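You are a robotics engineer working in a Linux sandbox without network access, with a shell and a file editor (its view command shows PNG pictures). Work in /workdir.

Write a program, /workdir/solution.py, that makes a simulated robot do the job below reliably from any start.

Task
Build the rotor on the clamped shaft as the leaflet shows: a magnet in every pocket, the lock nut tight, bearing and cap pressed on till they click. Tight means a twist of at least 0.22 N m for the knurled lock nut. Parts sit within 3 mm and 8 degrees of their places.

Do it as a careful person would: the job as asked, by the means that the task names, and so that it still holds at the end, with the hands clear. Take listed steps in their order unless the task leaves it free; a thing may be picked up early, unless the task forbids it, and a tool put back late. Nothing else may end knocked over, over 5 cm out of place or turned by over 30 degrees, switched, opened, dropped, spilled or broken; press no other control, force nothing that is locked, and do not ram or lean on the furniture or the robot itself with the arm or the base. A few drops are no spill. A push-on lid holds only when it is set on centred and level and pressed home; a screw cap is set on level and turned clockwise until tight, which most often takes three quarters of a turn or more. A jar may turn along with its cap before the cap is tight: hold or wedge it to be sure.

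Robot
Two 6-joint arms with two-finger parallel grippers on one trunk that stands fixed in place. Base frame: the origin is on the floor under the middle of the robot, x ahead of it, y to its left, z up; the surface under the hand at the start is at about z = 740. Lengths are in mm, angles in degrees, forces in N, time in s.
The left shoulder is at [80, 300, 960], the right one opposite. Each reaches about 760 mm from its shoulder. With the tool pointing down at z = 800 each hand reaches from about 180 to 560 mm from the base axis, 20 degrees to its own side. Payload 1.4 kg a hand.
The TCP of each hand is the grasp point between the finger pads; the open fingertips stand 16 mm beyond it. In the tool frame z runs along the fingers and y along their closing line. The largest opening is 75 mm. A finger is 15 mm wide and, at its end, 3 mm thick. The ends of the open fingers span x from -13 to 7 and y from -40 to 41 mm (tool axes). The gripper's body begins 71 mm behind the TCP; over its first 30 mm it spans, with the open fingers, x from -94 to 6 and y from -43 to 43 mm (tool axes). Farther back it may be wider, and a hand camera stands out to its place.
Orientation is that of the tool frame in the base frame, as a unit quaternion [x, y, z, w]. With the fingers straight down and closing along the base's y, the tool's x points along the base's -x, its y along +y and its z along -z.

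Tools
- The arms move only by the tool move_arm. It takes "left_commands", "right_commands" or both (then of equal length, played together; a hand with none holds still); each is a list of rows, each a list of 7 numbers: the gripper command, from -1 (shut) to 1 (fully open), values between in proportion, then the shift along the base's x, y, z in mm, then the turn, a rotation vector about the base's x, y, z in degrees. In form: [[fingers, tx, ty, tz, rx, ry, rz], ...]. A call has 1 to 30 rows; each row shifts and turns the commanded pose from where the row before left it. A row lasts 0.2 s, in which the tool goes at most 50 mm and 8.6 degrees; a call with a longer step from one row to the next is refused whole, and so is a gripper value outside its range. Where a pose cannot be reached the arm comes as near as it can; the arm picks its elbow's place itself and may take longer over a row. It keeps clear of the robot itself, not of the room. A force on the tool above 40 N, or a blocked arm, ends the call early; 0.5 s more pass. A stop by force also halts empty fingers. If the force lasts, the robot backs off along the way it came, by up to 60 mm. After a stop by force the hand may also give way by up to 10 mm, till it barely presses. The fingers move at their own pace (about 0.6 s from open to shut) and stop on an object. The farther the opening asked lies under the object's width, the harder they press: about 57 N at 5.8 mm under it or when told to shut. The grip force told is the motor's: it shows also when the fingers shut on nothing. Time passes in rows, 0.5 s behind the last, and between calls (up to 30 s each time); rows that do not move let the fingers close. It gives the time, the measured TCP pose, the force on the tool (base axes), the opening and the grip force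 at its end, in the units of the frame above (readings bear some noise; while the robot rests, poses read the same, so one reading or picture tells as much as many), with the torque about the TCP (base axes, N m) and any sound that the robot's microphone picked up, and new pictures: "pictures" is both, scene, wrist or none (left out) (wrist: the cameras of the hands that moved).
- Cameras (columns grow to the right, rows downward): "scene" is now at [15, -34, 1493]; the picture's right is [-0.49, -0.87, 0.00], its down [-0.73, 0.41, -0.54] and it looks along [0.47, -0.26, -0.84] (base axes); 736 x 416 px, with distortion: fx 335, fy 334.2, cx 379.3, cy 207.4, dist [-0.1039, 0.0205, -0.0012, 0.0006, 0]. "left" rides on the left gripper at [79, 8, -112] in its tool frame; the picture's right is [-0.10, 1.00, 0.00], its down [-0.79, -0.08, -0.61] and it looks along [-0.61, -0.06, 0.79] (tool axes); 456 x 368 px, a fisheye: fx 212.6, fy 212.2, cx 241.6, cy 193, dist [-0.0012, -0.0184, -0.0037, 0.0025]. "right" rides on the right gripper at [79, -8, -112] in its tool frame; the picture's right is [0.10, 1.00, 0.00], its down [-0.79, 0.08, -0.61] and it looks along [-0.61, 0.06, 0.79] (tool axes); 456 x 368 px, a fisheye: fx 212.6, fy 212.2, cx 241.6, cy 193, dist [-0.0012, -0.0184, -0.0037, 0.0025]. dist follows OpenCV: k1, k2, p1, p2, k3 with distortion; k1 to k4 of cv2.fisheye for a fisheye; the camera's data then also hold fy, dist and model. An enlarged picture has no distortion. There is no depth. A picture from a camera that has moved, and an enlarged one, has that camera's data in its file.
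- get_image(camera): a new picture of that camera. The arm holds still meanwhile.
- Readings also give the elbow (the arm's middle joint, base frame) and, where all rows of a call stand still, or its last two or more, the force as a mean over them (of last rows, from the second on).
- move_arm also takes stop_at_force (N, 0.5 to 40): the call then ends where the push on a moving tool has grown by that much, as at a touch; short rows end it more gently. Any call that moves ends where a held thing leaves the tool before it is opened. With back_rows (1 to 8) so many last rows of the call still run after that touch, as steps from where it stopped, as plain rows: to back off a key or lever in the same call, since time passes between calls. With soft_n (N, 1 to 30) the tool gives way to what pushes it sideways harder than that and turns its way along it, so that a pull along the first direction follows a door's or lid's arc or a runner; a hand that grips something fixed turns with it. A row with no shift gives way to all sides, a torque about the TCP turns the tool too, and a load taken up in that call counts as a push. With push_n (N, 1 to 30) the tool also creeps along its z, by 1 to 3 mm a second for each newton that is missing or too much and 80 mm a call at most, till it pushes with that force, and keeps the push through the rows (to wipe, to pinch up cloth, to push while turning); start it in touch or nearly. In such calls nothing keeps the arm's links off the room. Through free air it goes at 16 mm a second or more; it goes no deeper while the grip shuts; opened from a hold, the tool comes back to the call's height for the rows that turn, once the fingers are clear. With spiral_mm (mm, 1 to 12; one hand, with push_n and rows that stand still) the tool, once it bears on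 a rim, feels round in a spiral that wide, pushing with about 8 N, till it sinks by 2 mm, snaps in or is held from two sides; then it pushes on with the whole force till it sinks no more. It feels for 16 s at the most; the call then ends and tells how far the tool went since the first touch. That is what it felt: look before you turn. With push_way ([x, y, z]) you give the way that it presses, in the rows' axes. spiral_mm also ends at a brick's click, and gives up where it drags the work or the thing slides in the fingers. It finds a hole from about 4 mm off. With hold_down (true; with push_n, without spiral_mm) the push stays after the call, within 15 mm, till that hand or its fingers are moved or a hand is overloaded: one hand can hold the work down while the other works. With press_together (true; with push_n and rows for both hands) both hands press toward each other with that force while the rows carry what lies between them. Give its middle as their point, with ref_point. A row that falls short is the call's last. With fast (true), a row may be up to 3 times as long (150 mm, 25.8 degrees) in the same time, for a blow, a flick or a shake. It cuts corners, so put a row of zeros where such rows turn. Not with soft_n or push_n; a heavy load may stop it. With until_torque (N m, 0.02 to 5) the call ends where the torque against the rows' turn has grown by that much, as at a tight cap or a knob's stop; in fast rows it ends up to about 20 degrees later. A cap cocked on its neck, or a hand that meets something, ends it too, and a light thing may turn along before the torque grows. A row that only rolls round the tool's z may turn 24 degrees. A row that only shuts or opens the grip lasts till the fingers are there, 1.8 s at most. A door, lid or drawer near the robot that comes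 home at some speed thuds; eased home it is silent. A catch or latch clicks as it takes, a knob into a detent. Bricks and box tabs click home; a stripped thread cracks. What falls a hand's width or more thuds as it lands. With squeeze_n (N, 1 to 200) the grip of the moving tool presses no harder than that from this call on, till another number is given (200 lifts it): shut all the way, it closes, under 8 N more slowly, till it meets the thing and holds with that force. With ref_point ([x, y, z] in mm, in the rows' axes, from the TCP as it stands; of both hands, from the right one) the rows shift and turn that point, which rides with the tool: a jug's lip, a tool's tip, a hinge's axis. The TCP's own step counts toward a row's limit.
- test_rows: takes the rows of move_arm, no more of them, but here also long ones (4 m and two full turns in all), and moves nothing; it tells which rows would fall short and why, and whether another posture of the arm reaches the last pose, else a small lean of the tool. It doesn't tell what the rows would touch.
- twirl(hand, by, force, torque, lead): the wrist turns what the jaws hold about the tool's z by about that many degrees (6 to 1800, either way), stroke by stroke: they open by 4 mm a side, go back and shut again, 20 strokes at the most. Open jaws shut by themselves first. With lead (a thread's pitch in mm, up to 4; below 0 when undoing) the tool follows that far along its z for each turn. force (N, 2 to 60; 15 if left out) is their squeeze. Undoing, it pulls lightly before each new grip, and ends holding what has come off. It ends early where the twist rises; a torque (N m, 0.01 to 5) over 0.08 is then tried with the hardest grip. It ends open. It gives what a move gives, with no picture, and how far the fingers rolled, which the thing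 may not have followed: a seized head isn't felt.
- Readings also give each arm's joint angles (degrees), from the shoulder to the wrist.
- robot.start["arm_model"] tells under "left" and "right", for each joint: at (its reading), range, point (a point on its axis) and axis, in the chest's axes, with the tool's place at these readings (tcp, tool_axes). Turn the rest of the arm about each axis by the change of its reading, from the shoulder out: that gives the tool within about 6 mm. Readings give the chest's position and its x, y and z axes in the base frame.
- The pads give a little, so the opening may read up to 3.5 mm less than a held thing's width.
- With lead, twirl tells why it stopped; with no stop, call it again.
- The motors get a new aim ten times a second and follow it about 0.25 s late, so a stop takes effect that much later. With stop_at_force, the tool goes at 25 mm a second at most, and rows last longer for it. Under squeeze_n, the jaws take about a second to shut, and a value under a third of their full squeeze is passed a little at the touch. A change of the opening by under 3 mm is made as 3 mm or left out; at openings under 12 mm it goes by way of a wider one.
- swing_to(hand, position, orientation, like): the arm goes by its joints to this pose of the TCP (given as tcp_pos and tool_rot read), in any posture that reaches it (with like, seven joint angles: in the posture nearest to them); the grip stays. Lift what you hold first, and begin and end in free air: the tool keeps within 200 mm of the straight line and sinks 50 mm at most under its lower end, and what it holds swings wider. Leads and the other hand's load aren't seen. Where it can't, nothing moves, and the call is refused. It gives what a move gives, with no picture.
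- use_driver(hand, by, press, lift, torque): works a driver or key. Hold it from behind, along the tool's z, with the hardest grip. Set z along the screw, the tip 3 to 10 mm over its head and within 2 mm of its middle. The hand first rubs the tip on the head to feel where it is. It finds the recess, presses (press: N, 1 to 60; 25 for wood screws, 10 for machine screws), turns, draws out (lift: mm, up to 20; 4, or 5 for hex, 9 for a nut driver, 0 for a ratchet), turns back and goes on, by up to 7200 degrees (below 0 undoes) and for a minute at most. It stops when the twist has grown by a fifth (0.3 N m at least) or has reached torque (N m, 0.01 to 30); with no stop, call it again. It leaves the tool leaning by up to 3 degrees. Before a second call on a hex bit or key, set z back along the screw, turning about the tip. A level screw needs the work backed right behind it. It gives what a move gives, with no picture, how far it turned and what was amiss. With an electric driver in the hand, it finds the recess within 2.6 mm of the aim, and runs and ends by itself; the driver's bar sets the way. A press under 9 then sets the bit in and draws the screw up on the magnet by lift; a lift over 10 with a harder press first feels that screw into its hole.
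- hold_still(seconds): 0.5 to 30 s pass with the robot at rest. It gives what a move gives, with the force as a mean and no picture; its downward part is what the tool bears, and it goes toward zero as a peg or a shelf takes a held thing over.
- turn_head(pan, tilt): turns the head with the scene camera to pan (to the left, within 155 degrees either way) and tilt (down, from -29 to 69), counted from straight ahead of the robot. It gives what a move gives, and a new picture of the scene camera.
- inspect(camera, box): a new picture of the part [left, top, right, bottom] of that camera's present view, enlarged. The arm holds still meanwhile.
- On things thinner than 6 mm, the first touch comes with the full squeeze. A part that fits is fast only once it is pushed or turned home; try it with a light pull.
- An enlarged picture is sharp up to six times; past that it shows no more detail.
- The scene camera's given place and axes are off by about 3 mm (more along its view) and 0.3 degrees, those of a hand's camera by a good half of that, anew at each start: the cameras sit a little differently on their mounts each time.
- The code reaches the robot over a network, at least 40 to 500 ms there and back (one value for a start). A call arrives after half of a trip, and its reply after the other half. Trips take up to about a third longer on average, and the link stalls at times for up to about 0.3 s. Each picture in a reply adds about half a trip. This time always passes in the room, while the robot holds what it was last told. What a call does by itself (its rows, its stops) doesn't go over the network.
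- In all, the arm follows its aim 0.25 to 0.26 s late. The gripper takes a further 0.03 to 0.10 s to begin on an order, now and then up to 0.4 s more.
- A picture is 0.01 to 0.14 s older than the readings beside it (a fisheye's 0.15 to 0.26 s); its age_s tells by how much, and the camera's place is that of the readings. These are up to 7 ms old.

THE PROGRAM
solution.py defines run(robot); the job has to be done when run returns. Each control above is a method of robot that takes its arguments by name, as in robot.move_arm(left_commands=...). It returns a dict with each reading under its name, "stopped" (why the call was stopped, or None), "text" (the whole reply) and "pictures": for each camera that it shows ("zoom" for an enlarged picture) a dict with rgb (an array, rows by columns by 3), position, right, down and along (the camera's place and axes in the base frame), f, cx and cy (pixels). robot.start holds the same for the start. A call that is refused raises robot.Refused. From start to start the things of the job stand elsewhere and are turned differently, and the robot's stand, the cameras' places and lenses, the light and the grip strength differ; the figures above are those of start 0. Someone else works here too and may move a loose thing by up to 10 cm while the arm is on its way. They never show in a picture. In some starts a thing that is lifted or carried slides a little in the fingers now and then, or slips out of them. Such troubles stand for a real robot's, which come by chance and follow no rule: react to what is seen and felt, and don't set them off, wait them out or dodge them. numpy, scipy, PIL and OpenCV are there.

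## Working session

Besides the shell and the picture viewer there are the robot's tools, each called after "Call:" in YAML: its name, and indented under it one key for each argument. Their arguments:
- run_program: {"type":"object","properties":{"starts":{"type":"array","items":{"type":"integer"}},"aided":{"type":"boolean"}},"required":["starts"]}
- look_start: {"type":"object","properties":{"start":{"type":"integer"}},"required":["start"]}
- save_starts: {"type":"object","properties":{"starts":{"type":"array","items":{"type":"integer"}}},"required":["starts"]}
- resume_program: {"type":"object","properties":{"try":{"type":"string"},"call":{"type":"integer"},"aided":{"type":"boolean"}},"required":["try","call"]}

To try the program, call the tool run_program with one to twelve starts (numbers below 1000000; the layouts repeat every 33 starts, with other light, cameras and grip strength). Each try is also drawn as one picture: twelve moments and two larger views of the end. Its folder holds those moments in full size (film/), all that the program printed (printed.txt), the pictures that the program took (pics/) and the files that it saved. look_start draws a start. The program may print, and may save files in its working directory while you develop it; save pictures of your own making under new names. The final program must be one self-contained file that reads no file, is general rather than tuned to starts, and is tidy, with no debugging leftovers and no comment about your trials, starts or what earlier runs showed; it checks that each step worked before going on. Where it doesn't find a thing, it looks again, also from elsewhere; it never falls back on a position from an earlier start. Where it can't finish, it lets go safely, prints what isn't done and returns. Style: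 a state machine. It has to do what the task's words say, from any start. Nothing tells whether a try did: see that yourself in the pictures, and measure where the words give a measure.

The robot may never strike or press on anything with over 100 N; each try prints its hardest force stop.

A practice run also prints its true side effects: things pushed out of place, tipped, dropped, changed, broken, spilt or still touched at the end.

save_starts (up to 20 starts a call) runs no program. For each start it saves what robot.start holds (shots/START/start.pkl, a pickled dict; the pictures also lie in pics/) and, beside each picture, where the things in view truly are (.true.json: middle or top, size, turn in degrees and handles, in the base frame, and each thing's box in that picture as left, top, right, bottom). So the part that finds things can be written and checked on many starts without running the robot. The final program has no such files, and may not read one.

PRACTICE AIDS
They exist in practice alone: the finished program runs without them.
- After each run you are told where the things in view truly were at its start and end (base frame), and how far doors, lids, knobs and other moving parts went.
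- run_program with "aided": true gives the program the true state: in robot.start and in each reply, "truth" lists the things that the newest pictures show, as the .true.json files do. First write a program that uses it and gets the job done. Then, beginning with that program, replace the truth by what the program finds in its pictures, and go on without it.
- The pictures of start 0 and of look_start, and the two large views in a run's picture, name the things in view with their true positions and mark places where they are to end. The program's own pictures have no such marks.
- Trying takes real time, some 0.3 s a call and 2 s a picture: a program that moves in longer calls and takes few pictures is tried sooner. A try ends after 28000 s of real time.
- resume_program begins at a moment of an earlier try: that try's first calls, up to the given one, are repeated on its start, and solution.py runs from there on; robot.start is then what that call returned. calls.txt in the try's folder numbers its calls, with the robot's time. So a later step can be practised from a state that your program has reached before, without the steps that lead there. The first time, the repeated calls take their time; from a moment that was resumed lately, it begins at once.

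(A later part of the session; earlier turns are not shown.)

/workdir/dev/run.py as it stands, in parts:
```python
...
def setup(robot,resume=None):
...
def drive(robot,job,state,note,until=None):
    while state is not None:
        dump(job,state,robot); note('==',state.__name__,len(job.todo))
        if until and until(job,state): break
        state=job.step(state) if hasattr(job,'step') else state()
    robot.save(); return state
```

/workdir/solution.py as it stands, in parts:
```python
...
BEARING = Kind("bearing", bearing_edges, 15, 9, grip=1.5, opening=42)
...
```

View /workdir/pics/m1.png

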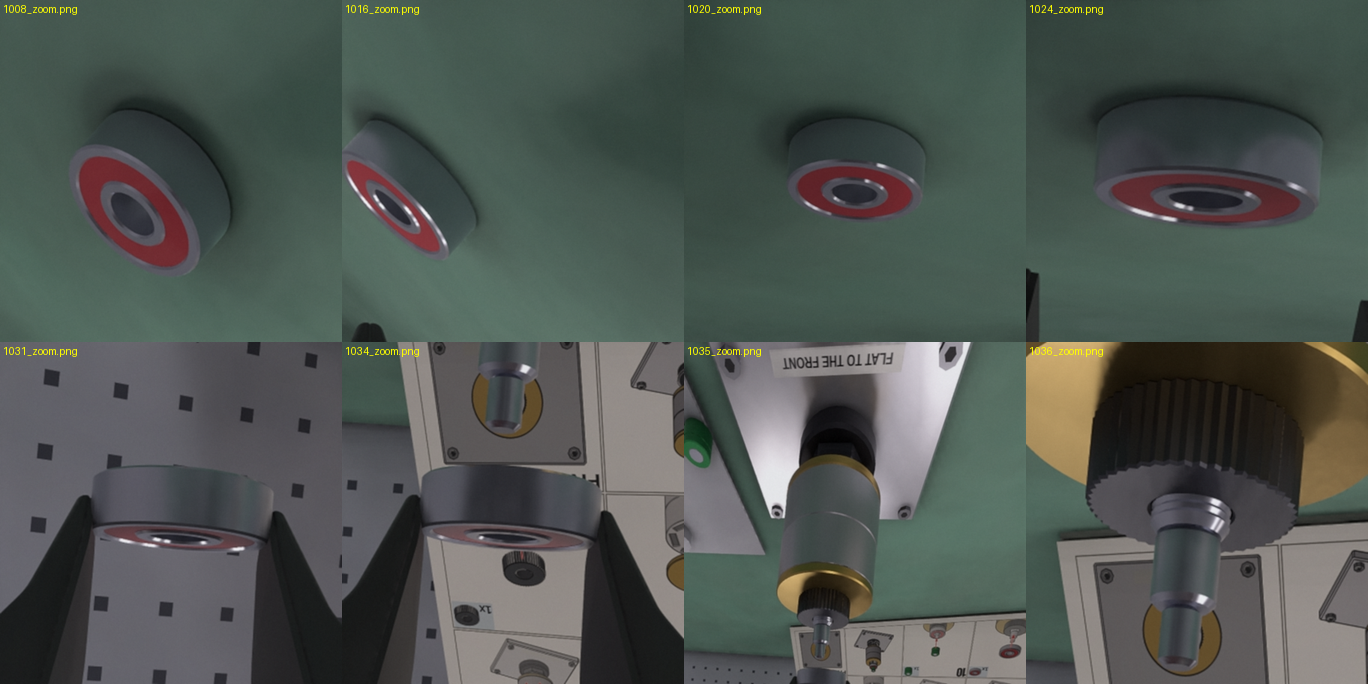

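View /workdir/pics/m2.png

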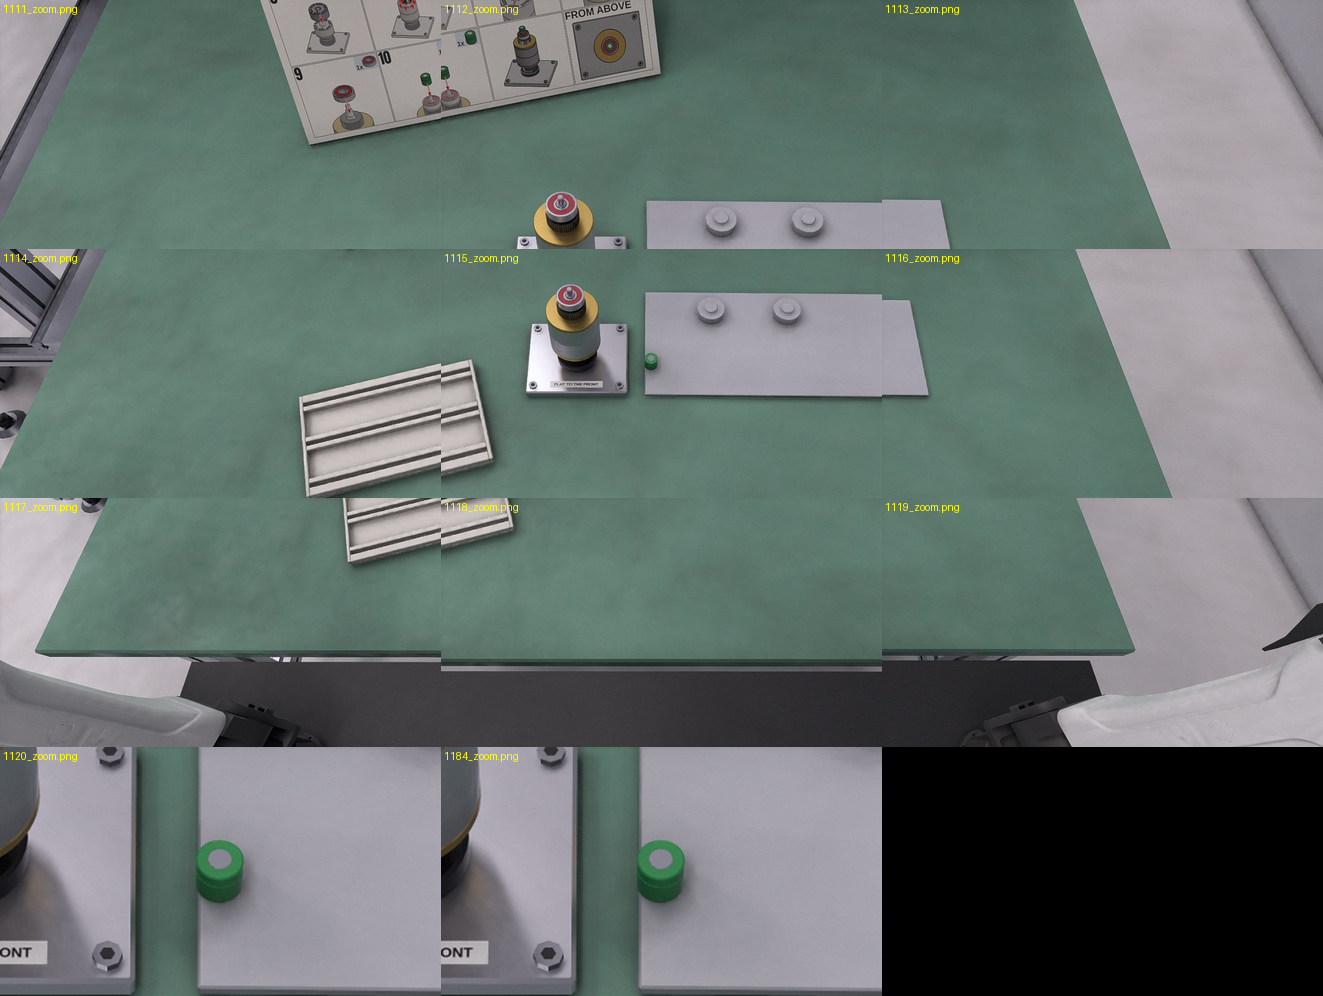

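```bash
cd /workdir; cat > dev/sol_part.py <<'E'
import sys; sys.path.insert(0,'/workdir/dev')
from run import *
def run(robot):
    robot,job,state,note=setup(robot)
    state=drive(robot,job,state,note,lambda j,s:s==j.choose)
    job.todo=[p for p in job.todo if p.kind is BEARING]; job.arranged=True
    try: drive(robot,job,state,note,lambda j,s:not j.todo or s==j.take_stock or j.setbacks>2)
    except Exception: print(traceback.format_exc()[-300:])
    print('left',len(job.todo),'setbacks',job.setbacks)
E
cp dev/sol_part.py solution.py; sed -n 1,36p src/p7_job.py; sed -n 56,70p src/p7_job.py; sed -n 83,87p src/p7_job.py; sed -n 736,846p src/p7_job.py; grep -n "def press" -A22 src/p2*.py src/p3*.py | head -60
```

```text
# ------------------------------------------------------------------- the job

TIGHT = 0.6
PATIENCE = 9
NUT_LEANS = (25, 15, 35, 5, 45)
# Where a magnet's leading corner is aimed in its pocket, how far the magnet is still tipped, and the force on it.
PUSHES = [(1.5, 6.5, 1, (0.5, 0.5, -2.5)), (2.5, 9, 1, (1.5, 1, -3)), (2.5, 9, 1, (2, 2.5, -3)),
          (2.5, 9, 0.5, (1, 2.5, -3)), (2.5, 9, 0, (0, 1.5, -3.5)), (2.5, 9, 0, (0, 0, -4)),
          (2.5, 9, 0, (-2, -2, -3)), (2.5, 9, 0, (2, -2, -3)), (2.5, 9, 0, (-2, 2.5, -3)), (2.5, 9, 0, (0, 0, -4))]


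class Job:
    """A state machine: each state is a method that returns the next state, or None at the end."""

    def __init__(self, robot):
        self.robot = robot
        self.arms = [Arm(robot, 1), Arm(robot, -1)]
        self.head = Head(robot)
        self.todo = leaflet_order()
        self.bench = self.tray = self.arm = self.move = self.held = self.base = self.top = None
        self.resume = self.lost_at = self.trouble = None
        self.leads, self.maybes, self.doubted, self.gaps = [], [], [], []
        self.ready = self.arranged = self.looked_behind = False
        self.strokes = self.setbacks = 0

    def step(self, state):
        """Runs a state. After a setback the robot recovers, unless too many have come in a row."""
        try:
            return state()
        except Exception as trouble:
            note("SETBACK", trouble if isinstance(trouble, Setback) else "CRASH " + __import__("traceback").format_exc()[-700:])
            self.setbacks, self.trouble = self.setbacks + 1, str(trouble)
            if state == self.give_up:
                return None
            return self.recover if self.setbacks <= PATIENCE else self.give_up

        self.arm.move(*[pose for pose in self.arm.column(self.arm.pose()) if pose is not None], speed=120.0)

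    def rise(self, height):
        """Brings the fingertips up to a height over the bench, in steps that the hand must be seen to follow."""
        arm = self.arm
        for step in (12, 25, 100):
            step = min(step, TABLE + height - apply(arm.pose(), [0, 0, 16])[2])
            if step > 2:
                before = arm.pose()[2, 3]
                arm.lift(step, speed=max(30.0, 1.5 * step))
                if arm.pose()[2, 3] < before + step - 12:
                    arm.relax()
                    raise Setback("the %s hand is caught" % arm.name)

    def clear_view(self):
    def holding(self):
        return self.held is not None and self.arm.holds(self.kind.width(inv(self.held)))

    # ---- states: finding things

        self.rise(TIP + 12)
        return self.check_pocket

    def complete(self, place):
        self.todo.remove(place)
        self.setbacks, self.resume, self.lost_at = 0, None, None
        if place.kind is not MAGNET:
            self.top = place
        if place.kind in (DISC, CORE):
            self.bench.stack, self.bench.drift = place.stack + place.kind.height, 0.0

    def place_done(self):
        self.complete(self.move.place)
        self.withdraw()
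        return self.choose

    def start_nut(self):
        """Sets the nut on the start of the thread."""
        self.line_up()
        self.arm.descend(self.tool_at(0), (TIP + 6, 139, 135))
        self.work_past(SEAT)
        self.work_past(THREAD)
        self.arm.move(self.tool_at(THREAD - 13), speed=15.0)
        note("nut", inv(self.base) @ self.part_pose(), self.arm.force)
        self.strokes, self.resume = 0, self.regain_nut
        self.let_go(NUT.opening)
        return self.run_down

    def regain_nut(self):
        """Brings the open hand down round the nut on the thread again."""
        tool, facings = self.sweep(self.arm, NUT, self.move.place.stack, NUT_LEANS)
        self.arm.set_jaws(NUT.opening)
        self.come_over(self.arm, raised(tool(facings[0]), HOVER))
        self.arm.descend(tool(facings[0]), (25, 12))
        return self.run_down

    def grip_nut(self):
        """Grips the nut as far back as the hand can turn. Gives the stroke's poses and facings as sweep does."""
        arm = self.arm
        tool, facings = self.sweep(arm, NUT, self.move.place.stack, NUT_LEANS)
        back = facings[facings > facings[0] - wrap(facings[0] - yaw_of(arm.pose()) - 180) % 360][::-1]
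        arm.move(*[tool(facing, -5) for facing in back], tool(facings[0]), speed=100.0)
        arm.steer(tool(facings[0]))
        arm.steer(tool(facings[0]))
        arm.set_jaws(0)
        if not arm.holds(2 * NUT.radius):
            raise Setback("the grip on the nut missed")
        return tool, facings

    def run_down(self):
        """Turns the nut clockwise by one stroke."""
        self.strokes += 1
        if self.strokes > 70:
            raise Setback("the nut does not come tight")
        tool, facings = self.grip_nut()
        reply = self.arm.move(*[tool(facing, 2) for facing in facings[1:]], speed=70.0, until_torque=0.35)
        note("stroke", self.strokes, len(facings), self.arm.pose()[2, 3], reply["stopped"] is not None)
        self.let_go(NUT.opening)
        return self.tighten if reply["stopped"] else self.run_down

    def tighten(self):
        """Turns on in small steps till the twist is well over what is asked, friction and all."""
        arm, twists = self.arm, [0.0]
        tool, facings = self.grip_nut()
        for facing in np.arange(facings[0], facings[-1], -3.0):
            twists.append(arm.move(tool(facing, 1), speed=30.0, rest=2)[arm.name + "_wrist_torque"][2])
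            if np.mean(twists[-2:]) > TIGHT:
                break
        note("twists", np.array(twists))
        self.let_go(NUT.opening)
        if np.mean(twists[-2:]) <= TIGHT:
            return self.run_down
        self.resume = self.check_seat
        return self.check_seat

    def press_on(self):
        """Sets the bearing or the cap on its seat and presses harder and harder till it clicks."""
        arm, seat = self.arm, self.move.place.stack
        step = SEAT if self.kind is BEARING else TIP
        self.line_up()
        arm.descend(self.tool_at(0), (TIP + 8, step + 4, step + 2))
        self.work_past(step)
        clicked = False
        for force in range(4, 37, 4):
            clicked = "heard" in arm.press(self.tool_at(seat), pos(self.held), -force * UP, rest=1)
            note("press", force, inv(self.base) @ self.part_pose(), arm.force, arm.reply.get("heard"))
            if clicked or arm.force[2] > 32:
                break
        arm.move(self.tool_at(seat - 2), speed=60.0)
        note("eased", inv(self.base) @ self.part_pose(), arm.force)
        if not clicked:
            raise Setback("the %s did not click" % self.kind.name)
        self.resume = self.check_seat
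        self.let_go(self.kind.opening)
        return self.check_seat

    def finish(self):
        self.clear_view()


def run(robot):
    job = Job(robot)
    state = job.start
    while state is not None:
        state = job.step(state)
    if job.todo:
        print("Not done: %s (%s)" % (", ".join(place.kind.name for place in job.todo), job.trouble))
    else:
        print("The rotor is built.")
```

Call:
run_program:
  starts: [127]

```text
start 127: the program ran to its end; ended at 318 s after 188 calls; force stops 0; side effects: ro bearing is still touched; picture: runs/078_start127/film.png
truly, at the start (base frame, mm): balance disc middle [573.0, -94.0, 759.0], turned -91.0 degrees; rotor core middle [295.0, -156.0, 753.0], turned 15.0 degrees; magnet block middle [337.0, 320.0, 759.0], turned -73.0 degrees; magnet block middle [350.0, 276.0, 759.0], turned -73.0 degrees; magnet block middle [363.0, 232.0, 759.0], turned -73.0 degrees; magnet block middle [376.0, 188.0, 759.0], turned -73.0 degrees; magnet block middle [389.0, 336.0, 759.0], turned -73.0 degrees; magnet block middle [402.0, 291.0, 759.0], turned -73.0 degrees; balance disc middle [572.0, -189.0, 759.0], turned -91.0 degrees; rotor core middle [384.0, 77.0, 753.0], turned -94.0 degrees; magnet block middle [416.0, 247.0, 759.0], turned -73.0 degrees; magnet block middle [429.0, 203.0, 759.0], turned -73.0 degrees; magnet block middle [442.0, 351.0, 759.0], turned -73.0 degrees; magnet block middle [455.0, 307.0, 759.0], turned -73.0 degrees; magnet block middle [468.0, 263.0, 759.0], turned -73.0 degrees; magnet block middle [481.0, 219.0, 759.0], turned -73.0 degrees
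truly, at the end (base frame, mm): balance disc middle [573.0, -94.0, 759.0], turned -91.0 degrees; rotor core middle [295.0, -156.0, 753.0], turned 15.0 degrees; magnet block middle [337.0, 320.0, 759.0], turned -73.0 degrees; magnet block middle [350.0, 276.0, 759.0], turned -73.0 degrees; magnet block middle [363.0, 232.0, 759.0], turned -73.0 degrees; magnet block middle [376.0, 188.0, 759.0], turned -73.0 degrees; magnet block middle [389.0, 336.0, 759.0], turned -73.0 degrees; magnet block middle [402.0, 291.0, 759.0], turned -73.0 degrees; balance disc middle [572.0, -189.0, 759.0], turned -91.0 degrees; rotor core middle [384.0, 77.0, 753.0], turned -94.0 degrees; magnet block middle [416.0, 247.0, 759.0], turned -73.0 degrees; magnet block middle [429.0, 203.0, 759.0], turned -73.0 degrees; magnet block middle [442.0, 351.0, 759.0], turned -73.0 degrees; magnet block middle [455.0, 307.0, 759.0], turned -73.0 degrees; magnet block middle [468.0, 263.0, 759.0], turned -73.0 degrees; magnet block middle [481.0, 219.0, 759.0], turned -73.0 degrees
left 1 setbacks 3
```

```bash
cd /workdir; sed -n '/reach_out/,$p' runs/078_start127/notes.txt | cut -c1-200 | awk '!/ rub /|| (++n%5==0)' | head -90; grep -n "def press" -A24 src/*.py | sed -n 1,26p; sed -n '/def pick(/,/def carry/p' src/p7_job.py; grep -n "def grips" -A30 src/p6_bench.py; grep -n "def awkwardness" -A22 src/p6_bench.py
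```

```text
49 == reach_out 1
49 plan pull 2.66 right [-6.0 1.3 24.0 y-108.8 t45.9,9.1] [749.8 -163.6 740.0 y0.0 t-0.2,0.0]
49 == draw_near 1
53 see bearing 0.98 [0.1 -1.5 1.0 y0.0 t-0.1,0.1]
57 hook [0.91 0.32 8.51] [ 1.6  0.9 -0.2] 13.05
58 hook [-59.45 -12.44  -2.04] [ 3.8  1.4 -1.2]
60 see bearing 0.82 [8.6 -3.1 1.2 y0.0 t0.0,0.0]
61 == choose 1
61 plan bearing 13.59 right [-6.1 -3.5 17.8 y-150.0 t35.1,20.3] [700.2 -179.7 742.3 y0.0 t-0.3,0.1] None False
61 == approach 1
64 see bearing 0.95 [1.7 -0.0 -1.6 y0.0 t0.1,0.0]
64 == pick 1
68 see bearing 0.80 [-3.0 -1.6 0.8 y-0.0 t0.5,0.8]
71 deeper [1.9 0.3 -1.8 y-149.9 t35.3,20.1] [-0.2 -0.7  1.4]
72 grip 28.60 [3.3 0.4 -3.0 y0.0 t0.0,0.0] [0.  0.  0.4]
74 == carry 1
75 held 0.75 [2.5 -0.1 -0.9 y0.0 t0.7,-0.3]
75 carry 0.00 None 140
75 == press_on 1
78 held 0.70 [-0.0 -0.0 -0.0 y-0.0 t0.1,0.0]
79 plate 0.95 [-1.6 0.6 2.7 y-0.4 t0.2,0.1]
85 touch 132.50 [-1.7 -1.8 140.7 y0.1 t1.1,0.9] [-1.8 -0.7  7.3]
90 rub 1 6 [-5.2 -1.8 139.7 y-2.9 t0.9,-0.3] [-5.9 -6.8  4. ]
95 rub 3 6 [-5.0 -0.9 140.3 y-3.5 t1.9,0.3] [-2.3 -3.2  3.5]
100 rub 5 6 [-5.7 -1.8 140.4 y-3.7 t2.1,1.5] [-2.1 -3.8  2.5]
105 rub 7 6 [-5.7 -2.0 140.7 y-3.0 t2.4,2.3] [-0.9 -1.1  2.4]
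108 SETBACK the bearing does not go onto the shaft
108 == recover 1
112 == carry 1
113 held 0.70 [-1.0 0.1 -0.2 y-0.0 t-0.9,-0.3]
113 carry 0.00 None 20
113 == press_on 1
116 held 0.75 [0.8 0.2 0.1 y0.0 t-0.3,0.1]
117 plate 0.90 [-1.7 0.2 2.3 y-0.5 t0.1,0.1]
122 touch 132.50 [-3.6 -4.6 140.6 y-0.1 t1.7,1.2] [-3.4 -3.5  5. ]
124 rub 0 9 [-4.2 -4.2 141.8 y3.9 t3.2,2.7] [0.3 1.4 5.2]
129 rub 2 9 [-10.1 -4.8 142.3 y4.2 t2.8,2.9] [1.6 4.1 4. ]
134 rub 3 12 [-6.9 -3.8 141.7 y-7.3 t3.0,0.5] [2.6 1.2 3.9]
139 rub 5 12 [-2.1 -4.1 141.7 y-6.5 t3.1,2.2] [2.9 2.7 2.9]
144 rub 7 12 [-6.4 -2.5 141.4 y-6.5 t3.3,3.6] [0.8 1.9 4.1]
145 SETBACK the bearing does not go onto the shaft
145 == recover 1
148 == carry 1
149 held 0.82 [0.8 0.3 0.2 y-0.0 t-1.2,-0.6]
149 carry 0.00 None 20
149 == press_on 1
152 held 0.77 [-0.7 -0.5 -0.2 y-0.0 t-0.1,-0.0]
153 plate 0.73 [-1.5 -0.4 1.8 y-0.4 t0.1,0.2]
157 touch 132.50 [0.5 0.4 132.8 y-0.0 t-0.1,-0.2] [-6.5 -5.3  5.2]
161 rub 0 15 [0.3 0.3 132.2 y7.1 t-2.2,-2.1] [-6.5 -4.   6.1]
166 rub 2 9 [0.7 0.3 132.5 y3.3 t0.1,-1.5] [-6.3 -6.3  4.3]
171 rub 3 12 [-0.1 2.4 132.5 y-4.1 t-0.4,1.0] [-5.5 -3.8  1.5]
176 rub 5 6 [-0.2 1.6 132.6 y-2.0 t-0.8,-0.2] [-5.1 -2.2  3. ]
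181 rub 6 9 [1.3 -0.1 133.6 y3.5 t1.4,0.7] [0.3 1.  1.2]
185 press 4 [3.2 2.1 121.5 y-0.3 t-0.5,-0.7] [-5.4 -3.4  5.7] None
186 press 8 [4.4 1.6 120.1 y0.1 t-1.0,-0.5] [-4.1 -1.9  9.6] None
187 press 12 [6.0 1.6 118.3 y0.4 t-1.5,-0.6] [-2.4 -1.9 13.2] None
188 SETBACK the right arm was stopped: stopped in row 8 (right hand): the arm was blocked; the commanded pose is now the measured one
188 == recover 1
src/p5_arm.py:159:    def press(self, pose, point, force, **options):
src/p5_arm.py-160-        """Makes the soft joints push with a force at a point of the tool frame, where the tool is held at pose."""
src/p5_arm.py-161-        return self.move(pose, lead=self.strain(self.joints_for(pose), point, force), speed=25.0, **options)
src/p5_arm.py-162-
src/p5_arm.py-163-    def steer(self, pose, speed=40.0, gain=0.8):
src/p5_arm.py-164-        """Moves through free air, and learns how far the soft joints trail."""
src/p5_arm.py-165-        self.move(pose, speed=speed, rest=1)
src/p5_arm.py-166-        if self.margin(pose) > -3:
src/p5_arm.py-167-            trail = self.joints_for(self.off_trunk(pose)) - inverse(self.side, self.reading)
src/p5_arm.py-168-            self.sag = np.clip(self.sag + gain * trail, -4, 4)
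src/p5_arm.py-169-
src/p5_arm.py-170-    def descend(self, pose, heights):
src/p5_arm.py-171-        """Comes down over a pose in stages, each of which corrects the next."""
src/p5_arm.py-172-        for height in heights:
src/p5_arm.py-173-            for _ in range(3):
src/p5_arm.py-174-                self.steer(raised(pose, height), speed=max(30.0, 3.0 * height))
src/p5_arm.py-175-                short = self.pose()[2, 3] - pose[2, 3] - height
src/p5_arm.py-176-                if short < (7 if height else 1.2):
src/p5_arm.py-177-                    break
src/p5_arm.py-178-            if short > 7:
src/p5_arm.py-179-                raise Setback("something is in the way of the %s hand" % self.name)
src/p5_arm.py-180-
src/p5_arm.py-181-    def lift(self, height, speed=40.0):
src/p5_arm.py-182-        """Goes straight up, allowing for the friction of the joints that turn back."""
src/p5_arm.py-183-        pose = self.pose()
--
    def pick(self):
        """Grips the thing and lifts it.

        The fingertips feel down to what it lies on if it has fallen, or if it is low and has to be taken aslant.
        """
        arm, thing, grip, kind = self.move.arm, self.move.thing, self.move.grip, self.kind
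        if thing.fallen:
            self.withdraw()
            self.come_over(arm, raised(thing.pose @ grip, HOVER))
            arm.descend(thing.pose @ grip, (HOVER, 26, 16, 9, 5))
            arm.move(raised(thing.pose @ grip, -4), speed=15.0)
        else:
            if kind is MAGNET:
                arm.move(arm.within_reach(raised(thing.pose @ grip, 75)))
            arm.descend(thing.pose @ grip, (HOVER, 26, 14))
            self.sight_thing(thing, 5, 1.5, 0.25)
            arm.descend(thing.pose @ grip, (6, 0))
            if kind in (NUT, BEARING, CAP) and (self.setbacks or tilt_of(grip) < 147):
                arm.move(raised(thing.pose @ grip @ shift(z=2), -3), speed=15.0)
                note("deeper", inv(thing.pose) @ arm.pose() @ shift(6.5, 0, 16.5), arm.force)
        held = inv(arm.pose()) @ thing.pose
        arm.set_jaws(0)
        note("grip", arm.width, shift(*pos(arm.pose()) - pos(thing.pose @ grip)), arm.force)
        self.forget(thing)
        if not arm.holds(kind.width(grip)):
            raise Setback("the grip on the %s missed" % kind.name)
        aside = kind.middle(held)[1]
        self.held, arm.load = shift(y=np.clip(aside, -1.5, 1.5) - aside) @ held, kind.weight
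        arm.lift(30)
        self.withdraw()
        if self.holding():
            self.bench.misses.pop()
            self.gaps.pop()
        return self.carry

    def carry(self):
365:    def grips(self, pose):
366-        """Rows of (cost, grip); those of a row differ only in depth, the deepest first."""
367-        kind, lowest = self.kind, self.kind.corners(pose)[:, 2].min()
368-        caution = 1 + sum(np.linalg.norm(pos(miss) - kind.middle(pose)) < 30 for miss in self.bench.misses)
369-        if kind is MAGNET:
370-            lines = [(pose[:3, k], along * pose[:3, 2]) for k in (0, 1) for along in (0, 6, -6)] + [(pose[:3, 2], 0)]
371-        elif abs(pose[2, 2]) > 0.9:
372-            lines = [(rot_z(way)[:3, 0], 0) for way in range(0, 180, 30)]
373-        else:
374-            lines = [(unit(np.cross(pose[:3, 2], UP)), 0)]
375-        for (axis, aside), way, lean in itertools.product(lines, (1, -1), (-35, -25, -10, 5, 20, 35, 45, 50)):
376-            point = kind.middle(pose) + aside
377-            if abs(axis[2]) < 0.6:
378-                frame = make_pose(level_frame(way * axis, UP), point)
379-                tool = tool_pose([0, 0, 0], 0, lean) @ shift(-np.clip(lean / 4, -5, 6.5), 0, -16.5)
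380-                cost = 15 * abs(axis[2]) + caution * (((lean - 10) / 30) ** 2 + np.linalg.norm(aside) / 6)
381-                deepest = min(8.0, point[2] - lowest)
382-                yield [(cost + max(0.0, 2.5 - depth) * 2 + (deepest - depth) / 3,
383-                        inv(pose) @ frame @ raised(tool, -depth)) for depth in np.arange(deepest, 0.4, -1.5)]
384-
385-    def picks(self, pose, righting=False):
386-        """The grips that an arm can take, as (cost, arm, grip)."""
387-        picks, floor = [], self.kind.corners(pose)[:, 2].min() + 4
388-        for row in filter(None, self.grips(pose)):
389-            if righting and not any(stands for stands, _ in self.rests(row[0][1])):
390-                continue
391-            for arm, opening in ((arm, self.kind.width(row[0][1]) + RESCUE_PLAY) for arm in self.arms):
392-                if arm.margin(pose @ row[0][1]) > 2:
393-                    picks.append(min(((cost + self.bench.distrust(pose @ grip) + 2 * self.bench.awkwardness(
394-                        arm, [pose @ grip, raised(pose @ grip, HOVER)], opening, self.cylinders, 0.5, floor), arm, grip)
395-                                      for cost, grip in row), key=lambda pick: pick[0]))
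138:    def awkwardness(self, arm, tools, opening=None, cylinders=None, least=3.0, floor=TABLE):
139-        """The cost of a row of tool poses. The last is the highest, and the hand must be able to come down to it."""
140-        if arm.margin(tools[-1]) < 2:
141-            return np.inf
142-        margin, above = min(map(arm.margin, tools)), arm.column(tools[-1], 50.0)
143-        if margin < 2 or any(tool is None for tool in above):
144-            return np.inf
145-        cost = (max(0, 15 - margin) / 5) ** 2
146-        if cylinders is None:
147-            return cost
148-        hand = hand_points(opening, arm.side)
149-        firsts = [raised(tool, -sink) for tool in (tools[0], forward(arm.side, arm.joints_for(tools[0])))
150-                  for sink in (0, 8)]
151-        depths = [trunk_depth(tool, hand) for tool in firsts + tools[1:]]
152-        if max(depths[:4]) > 2 or max(depths) > 30:
153-            return np.inf
154-        gap = min(self.clearance(tool, hand, cylinders, floor) for tool in tools + above)
155-        return cost + max(depths) / 3 + max(0, 4 * least + 5 - gap) / 3 if gap >= least else np.inf
156-
157-    def resting_cost(self, arm, kind, pose, grip, stack, thing=None):
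158-        """The cost of taking a part from the bench, or of standing it there."""
159-        tools = [pose @ grip, raised(pose @ grip, HOVER)]
160-        cost = self.awkwardness(arm, tools, kind.opening, self.cylinders(stack, thing))
```

```bash
cd /workdir; sed -n '/^class Planner/,/^class Rescue/p' src/p6_bench.py; grep -n "def holds" -A4 src/p5_arm.py; grep -n "^BEARING\|^CAP\|^NUT\|^SEAT\|^TIP\|^SHOULDER\|^THREAD\|^HOVER" src/*.py; grep -n "def grip_pose" -A10 src/*.py; python - <<'E'
import re,glob,numpy as np,collections
rows=[]
for f in sorted(glob.glob('runs/0[67]*/notes.txt')):
    L=open(f).read().split('\n')
    for i,l in enumerate(L):
        m=re.match(r'\d+ plan (bearing|cap) (\S+) (\w+) \[.*? t(\S+),(\S+)\] .* (True|False)$',l)
        if m and m[6]=='False':
            lean=np.hypot(float(m[4]),float(m[5]))
            sb=[]
            for k in L[i+1:]:
                if ' plan ' in k: break
                if 'SETBACK' in k: sb.append(k.split('SETBACK')[1][5:32])
            rows.append((m[1],int(round(lean/5)*5),f[5:16],sb))
c=collections.defaultdict(list)
for k,le,f,sb in rows: c[k,le].append((f,sb))
for k in sorted(c): print(k,len(c[k]),[x for x in c[k] if x[1]])
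E
```

```text
class Planner:
    """Pairs the things of a kind with their places, and picks arms and grips."""

    def __init__(self, bench, arms, kind):
        self.bench, self.arms, self.kind = bench, arms, kind
        self.tables = {}

    def table(self, key, cost, facings=FACINGS):
        if key not in self.tables:
            costs = np.full((len(self.arms), len(LEANS), len(FACINGS)), np.inf)
            for index in np.ndindex(costs.shape):
                arm, lean, facing = self.arms[index[0]], LEANS[index[1]], FACINGS[index[2]]
                if facing in facings:
                    costs[index] = cost(arm, grip_pose(self.kind, facing, lean))
            self.tables[key] = costs
        return self.tables[key]

    @property
    def facings(self):
        """A magnet is gripped squarely, by its faces or by its edges."""
        return (0, 90, 180, 270) if self.kind is MAGNET else FACINGS

    def resting(self, pose, stack, thing=None):
        costs = self.table((pose.tobytes(), stack), lambda arm, grip: self.bench.resting_cost(
            arm, self.kind, pose, grip, stack, thing), self.facings if thing else FACINGS)
        return costs + (((LEANS - 10) / 30) ** 2)[:, None]

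    def placing(self, place):
        costs = self.table(place, lambda arm, grip: self.bench.placing_cost(arm, place, grip), self.facings)
        return costs + (((LEANS - 10) / 15) ** 2 + 6 * (LEANS > 35))[:, None]

    def join(self, start, goal):
        """The cheapest grip that serves two tables: cost, arm and grip."""
        costs = start + np.min([np.roll(goal, turn // 10, axis=2) for turn in range(0, 360, self.kind.symmetry)], 0)
        arm, lean, facing = np.unravel_index(costs.argmin(), costs.shape)
        return costs.min(), self.arms[arm], grip_pose(self.kind, FACINGS[facing], LEANS[lean])

    def spots(self):
        if "spots" not in self.tables:
            self.tables["spots"] = [spot for arms in ([self.arms], [[arm] for arm in self.arms]) for some in arms
                                    for spot in self.bench.free_spots(some, len(some))]
        return self.tables["spots"]

    def stops(self, place):
        """Poses on the bench from which a part can be taken on to its place: (cost from there, pose, grip table)."""
        if ("stops", place) not in self.tables:
            stops = self.tables["stops", place] = []
            for spot in self.spots():
                for yaw in range(0, self.kind.symmetry, 10):
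                    there, later = (np.roll(self.resting(spot, stack), -yaw // 10, axis=2)
                                    for stack in (self.bench.stack, place.stack))
                    later = np.where(np.isin(FACINGS, self.facings), later, np.inf)
                    stops.append((min(self.join(later, self.placing(place))[0], 99.0), spot @ rot_z(yaw), there))
        return self.tables["stops", place]

    def stop_for(self, arm, grip, place):
        """The best pose on the bench for a part that is held with this grip."""
        options = [(onward + self.bench.resting_cost(arm, self.kind, pose @ rot_z(turn), grip, self.bench.stack),
                    pose @ rot_z(turn))
                   for onward, pose, _ in self.stops(place) for turn in range(0, 360, self.kind.symmetry)]
        return min([(np.inf, None)] + options, key=lambda option: option[0])[1]

    def move_for(self, thing, place):
        moves = [Move(*self.join(self.resting(thing.pose, place.stack, thing), self.placing(place)),
                      thing, place, False)]
        toll = RELAY_COST * (1 + 2 * thing.relays)
        if moves[0].cost > toll + 2:
            for onward, _, there in self.stops(place):
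                cost, arm, grip = self.join(self.resting(thing.pose, self.bench.stack, thing), there)
                moves.append(Move(cost + toll + (onward if onward < 99 else np.inf), arm, grip, thing, place, True))
        return min(moves, key=lambda move: move.cost)

    def moves(self, places, due=None):
        """The cheapest set of moves that fills the places, or those of its moves that fill the ones that are due."""
        things = [thing for thing in self.bench.things if thing.kind is self.kind and not thing.fallen]
        places = [place for place in places if place.kind is self.kind]
        moves = [[self.move_for(thing, place) for place in places] for thing in things]
        costs = np.reshape([move.cost - 200 * (move.place in (due or ())) if np.isfinite(move.cost) else 99.0
                            for row in moves for move in row], (len(things), len(places)))
        moves = [moves[row][column] for row, column in zip(*linear_sum_assignment(costs))]
        return [move for move in moves if due is None or move.place in due]


class Rescue:
258:    def holds(self, width):
259-        """Whether the jaws stand as they do when shut on a thing this wide."""
260-        return abs(self.width + 1 - width) < min(3.0, 0.4 * width)
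261-
262-    def parking(self):
src/p3_parts.py:166:NUT = Kind("nut", nut_edges, 15.7, 12, grip=2.5, opening=44, weight=0.6)
src/p3_parts.py:167:BEARING = Kind("bearing", bearing_edges, 15, 9, grip=1.5, opening=42)
src/p3_parts.py:168:CAP = Kind("cap", cap_edges, 8, 15, grip=4, opening=28, tint=(GREEN, -1))
src/p6_bench.py:6:HOVER = 40.0
src/p7_job.py:5:NUT_LEANS = (25, 15, 35, 5, 45)
src/p6_bench.py:15:def grip_pose(kind, facing, lean):
src/p6_bench.py-16-    """The tool's pose in the frame of a part that it grips near its fingertips."""
src/p6_bench.py-17-    corner = 6.5 * (abs(np.sin(np.radians(lean))) + np.cos(np.radians(lean)))
src/p6_bench.py-18-    return tool_pose([0, 0, kind.grip + corner], facing, lean) @ shift(z=-10)
src/p6_bench.py-19-
src/p6_bench.py-20-
src/p6_bench.py-21-def gap_between(points, cylinders):
src/p6_bench.py-22-    """The least gap between points and upright cylinders; it is told up to 20 mm."""
src/p6_bench.py-23-    low, high = points.min(0) - 20, points.max(0) + 20
src/p6_bench.py-24-    near = (np.maximum(low[:2] - cylinders[:, :2], cylinders[:, :2] - high[:2]).max(1) < cylinders[:, 2])
src/p6_bench.py-25-    cylinders = cylinders[near & (cylinders[:, 3] > low[2])]
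('bearing', 5) 1 []
('bearing', 10) 28 [('064_start38', ['bearing is not where it was'])]
('bearing', 15) 18 [('064_start52', ['right arm was stopped: stop']), ('067_start82', ['bearing does not go onto th'])]
('bearing', 20) 11 [('074_start56', ['bearing does not go onto th', 'bearing does not go onto th'])]
('bearing', 25) 3 [('066_start73', ['bearing does not go onto th']), ('074_start58', ['bearing does not go onto th'])]
('bearing', 40) 1 [('078_start12', ['bearing does not go onto th', 'bearing does not go onto th', 'right arm was stopped: stop'])]
('bearing', 45) 1 []
('cap', 5) 1 []
('cap', 10) 15 [('070_start11', ['cap is not where it was'])]
('cap', 15) 22 [('064_start35', ['cap does not go onto the sh']), ('066_start80', ['cap is not where it was']), ('074_start60', ['cap is not where it was'])]
('cap', 20) 14 []
('cap', 25) 5 []
('cap', 30) 5 []
```

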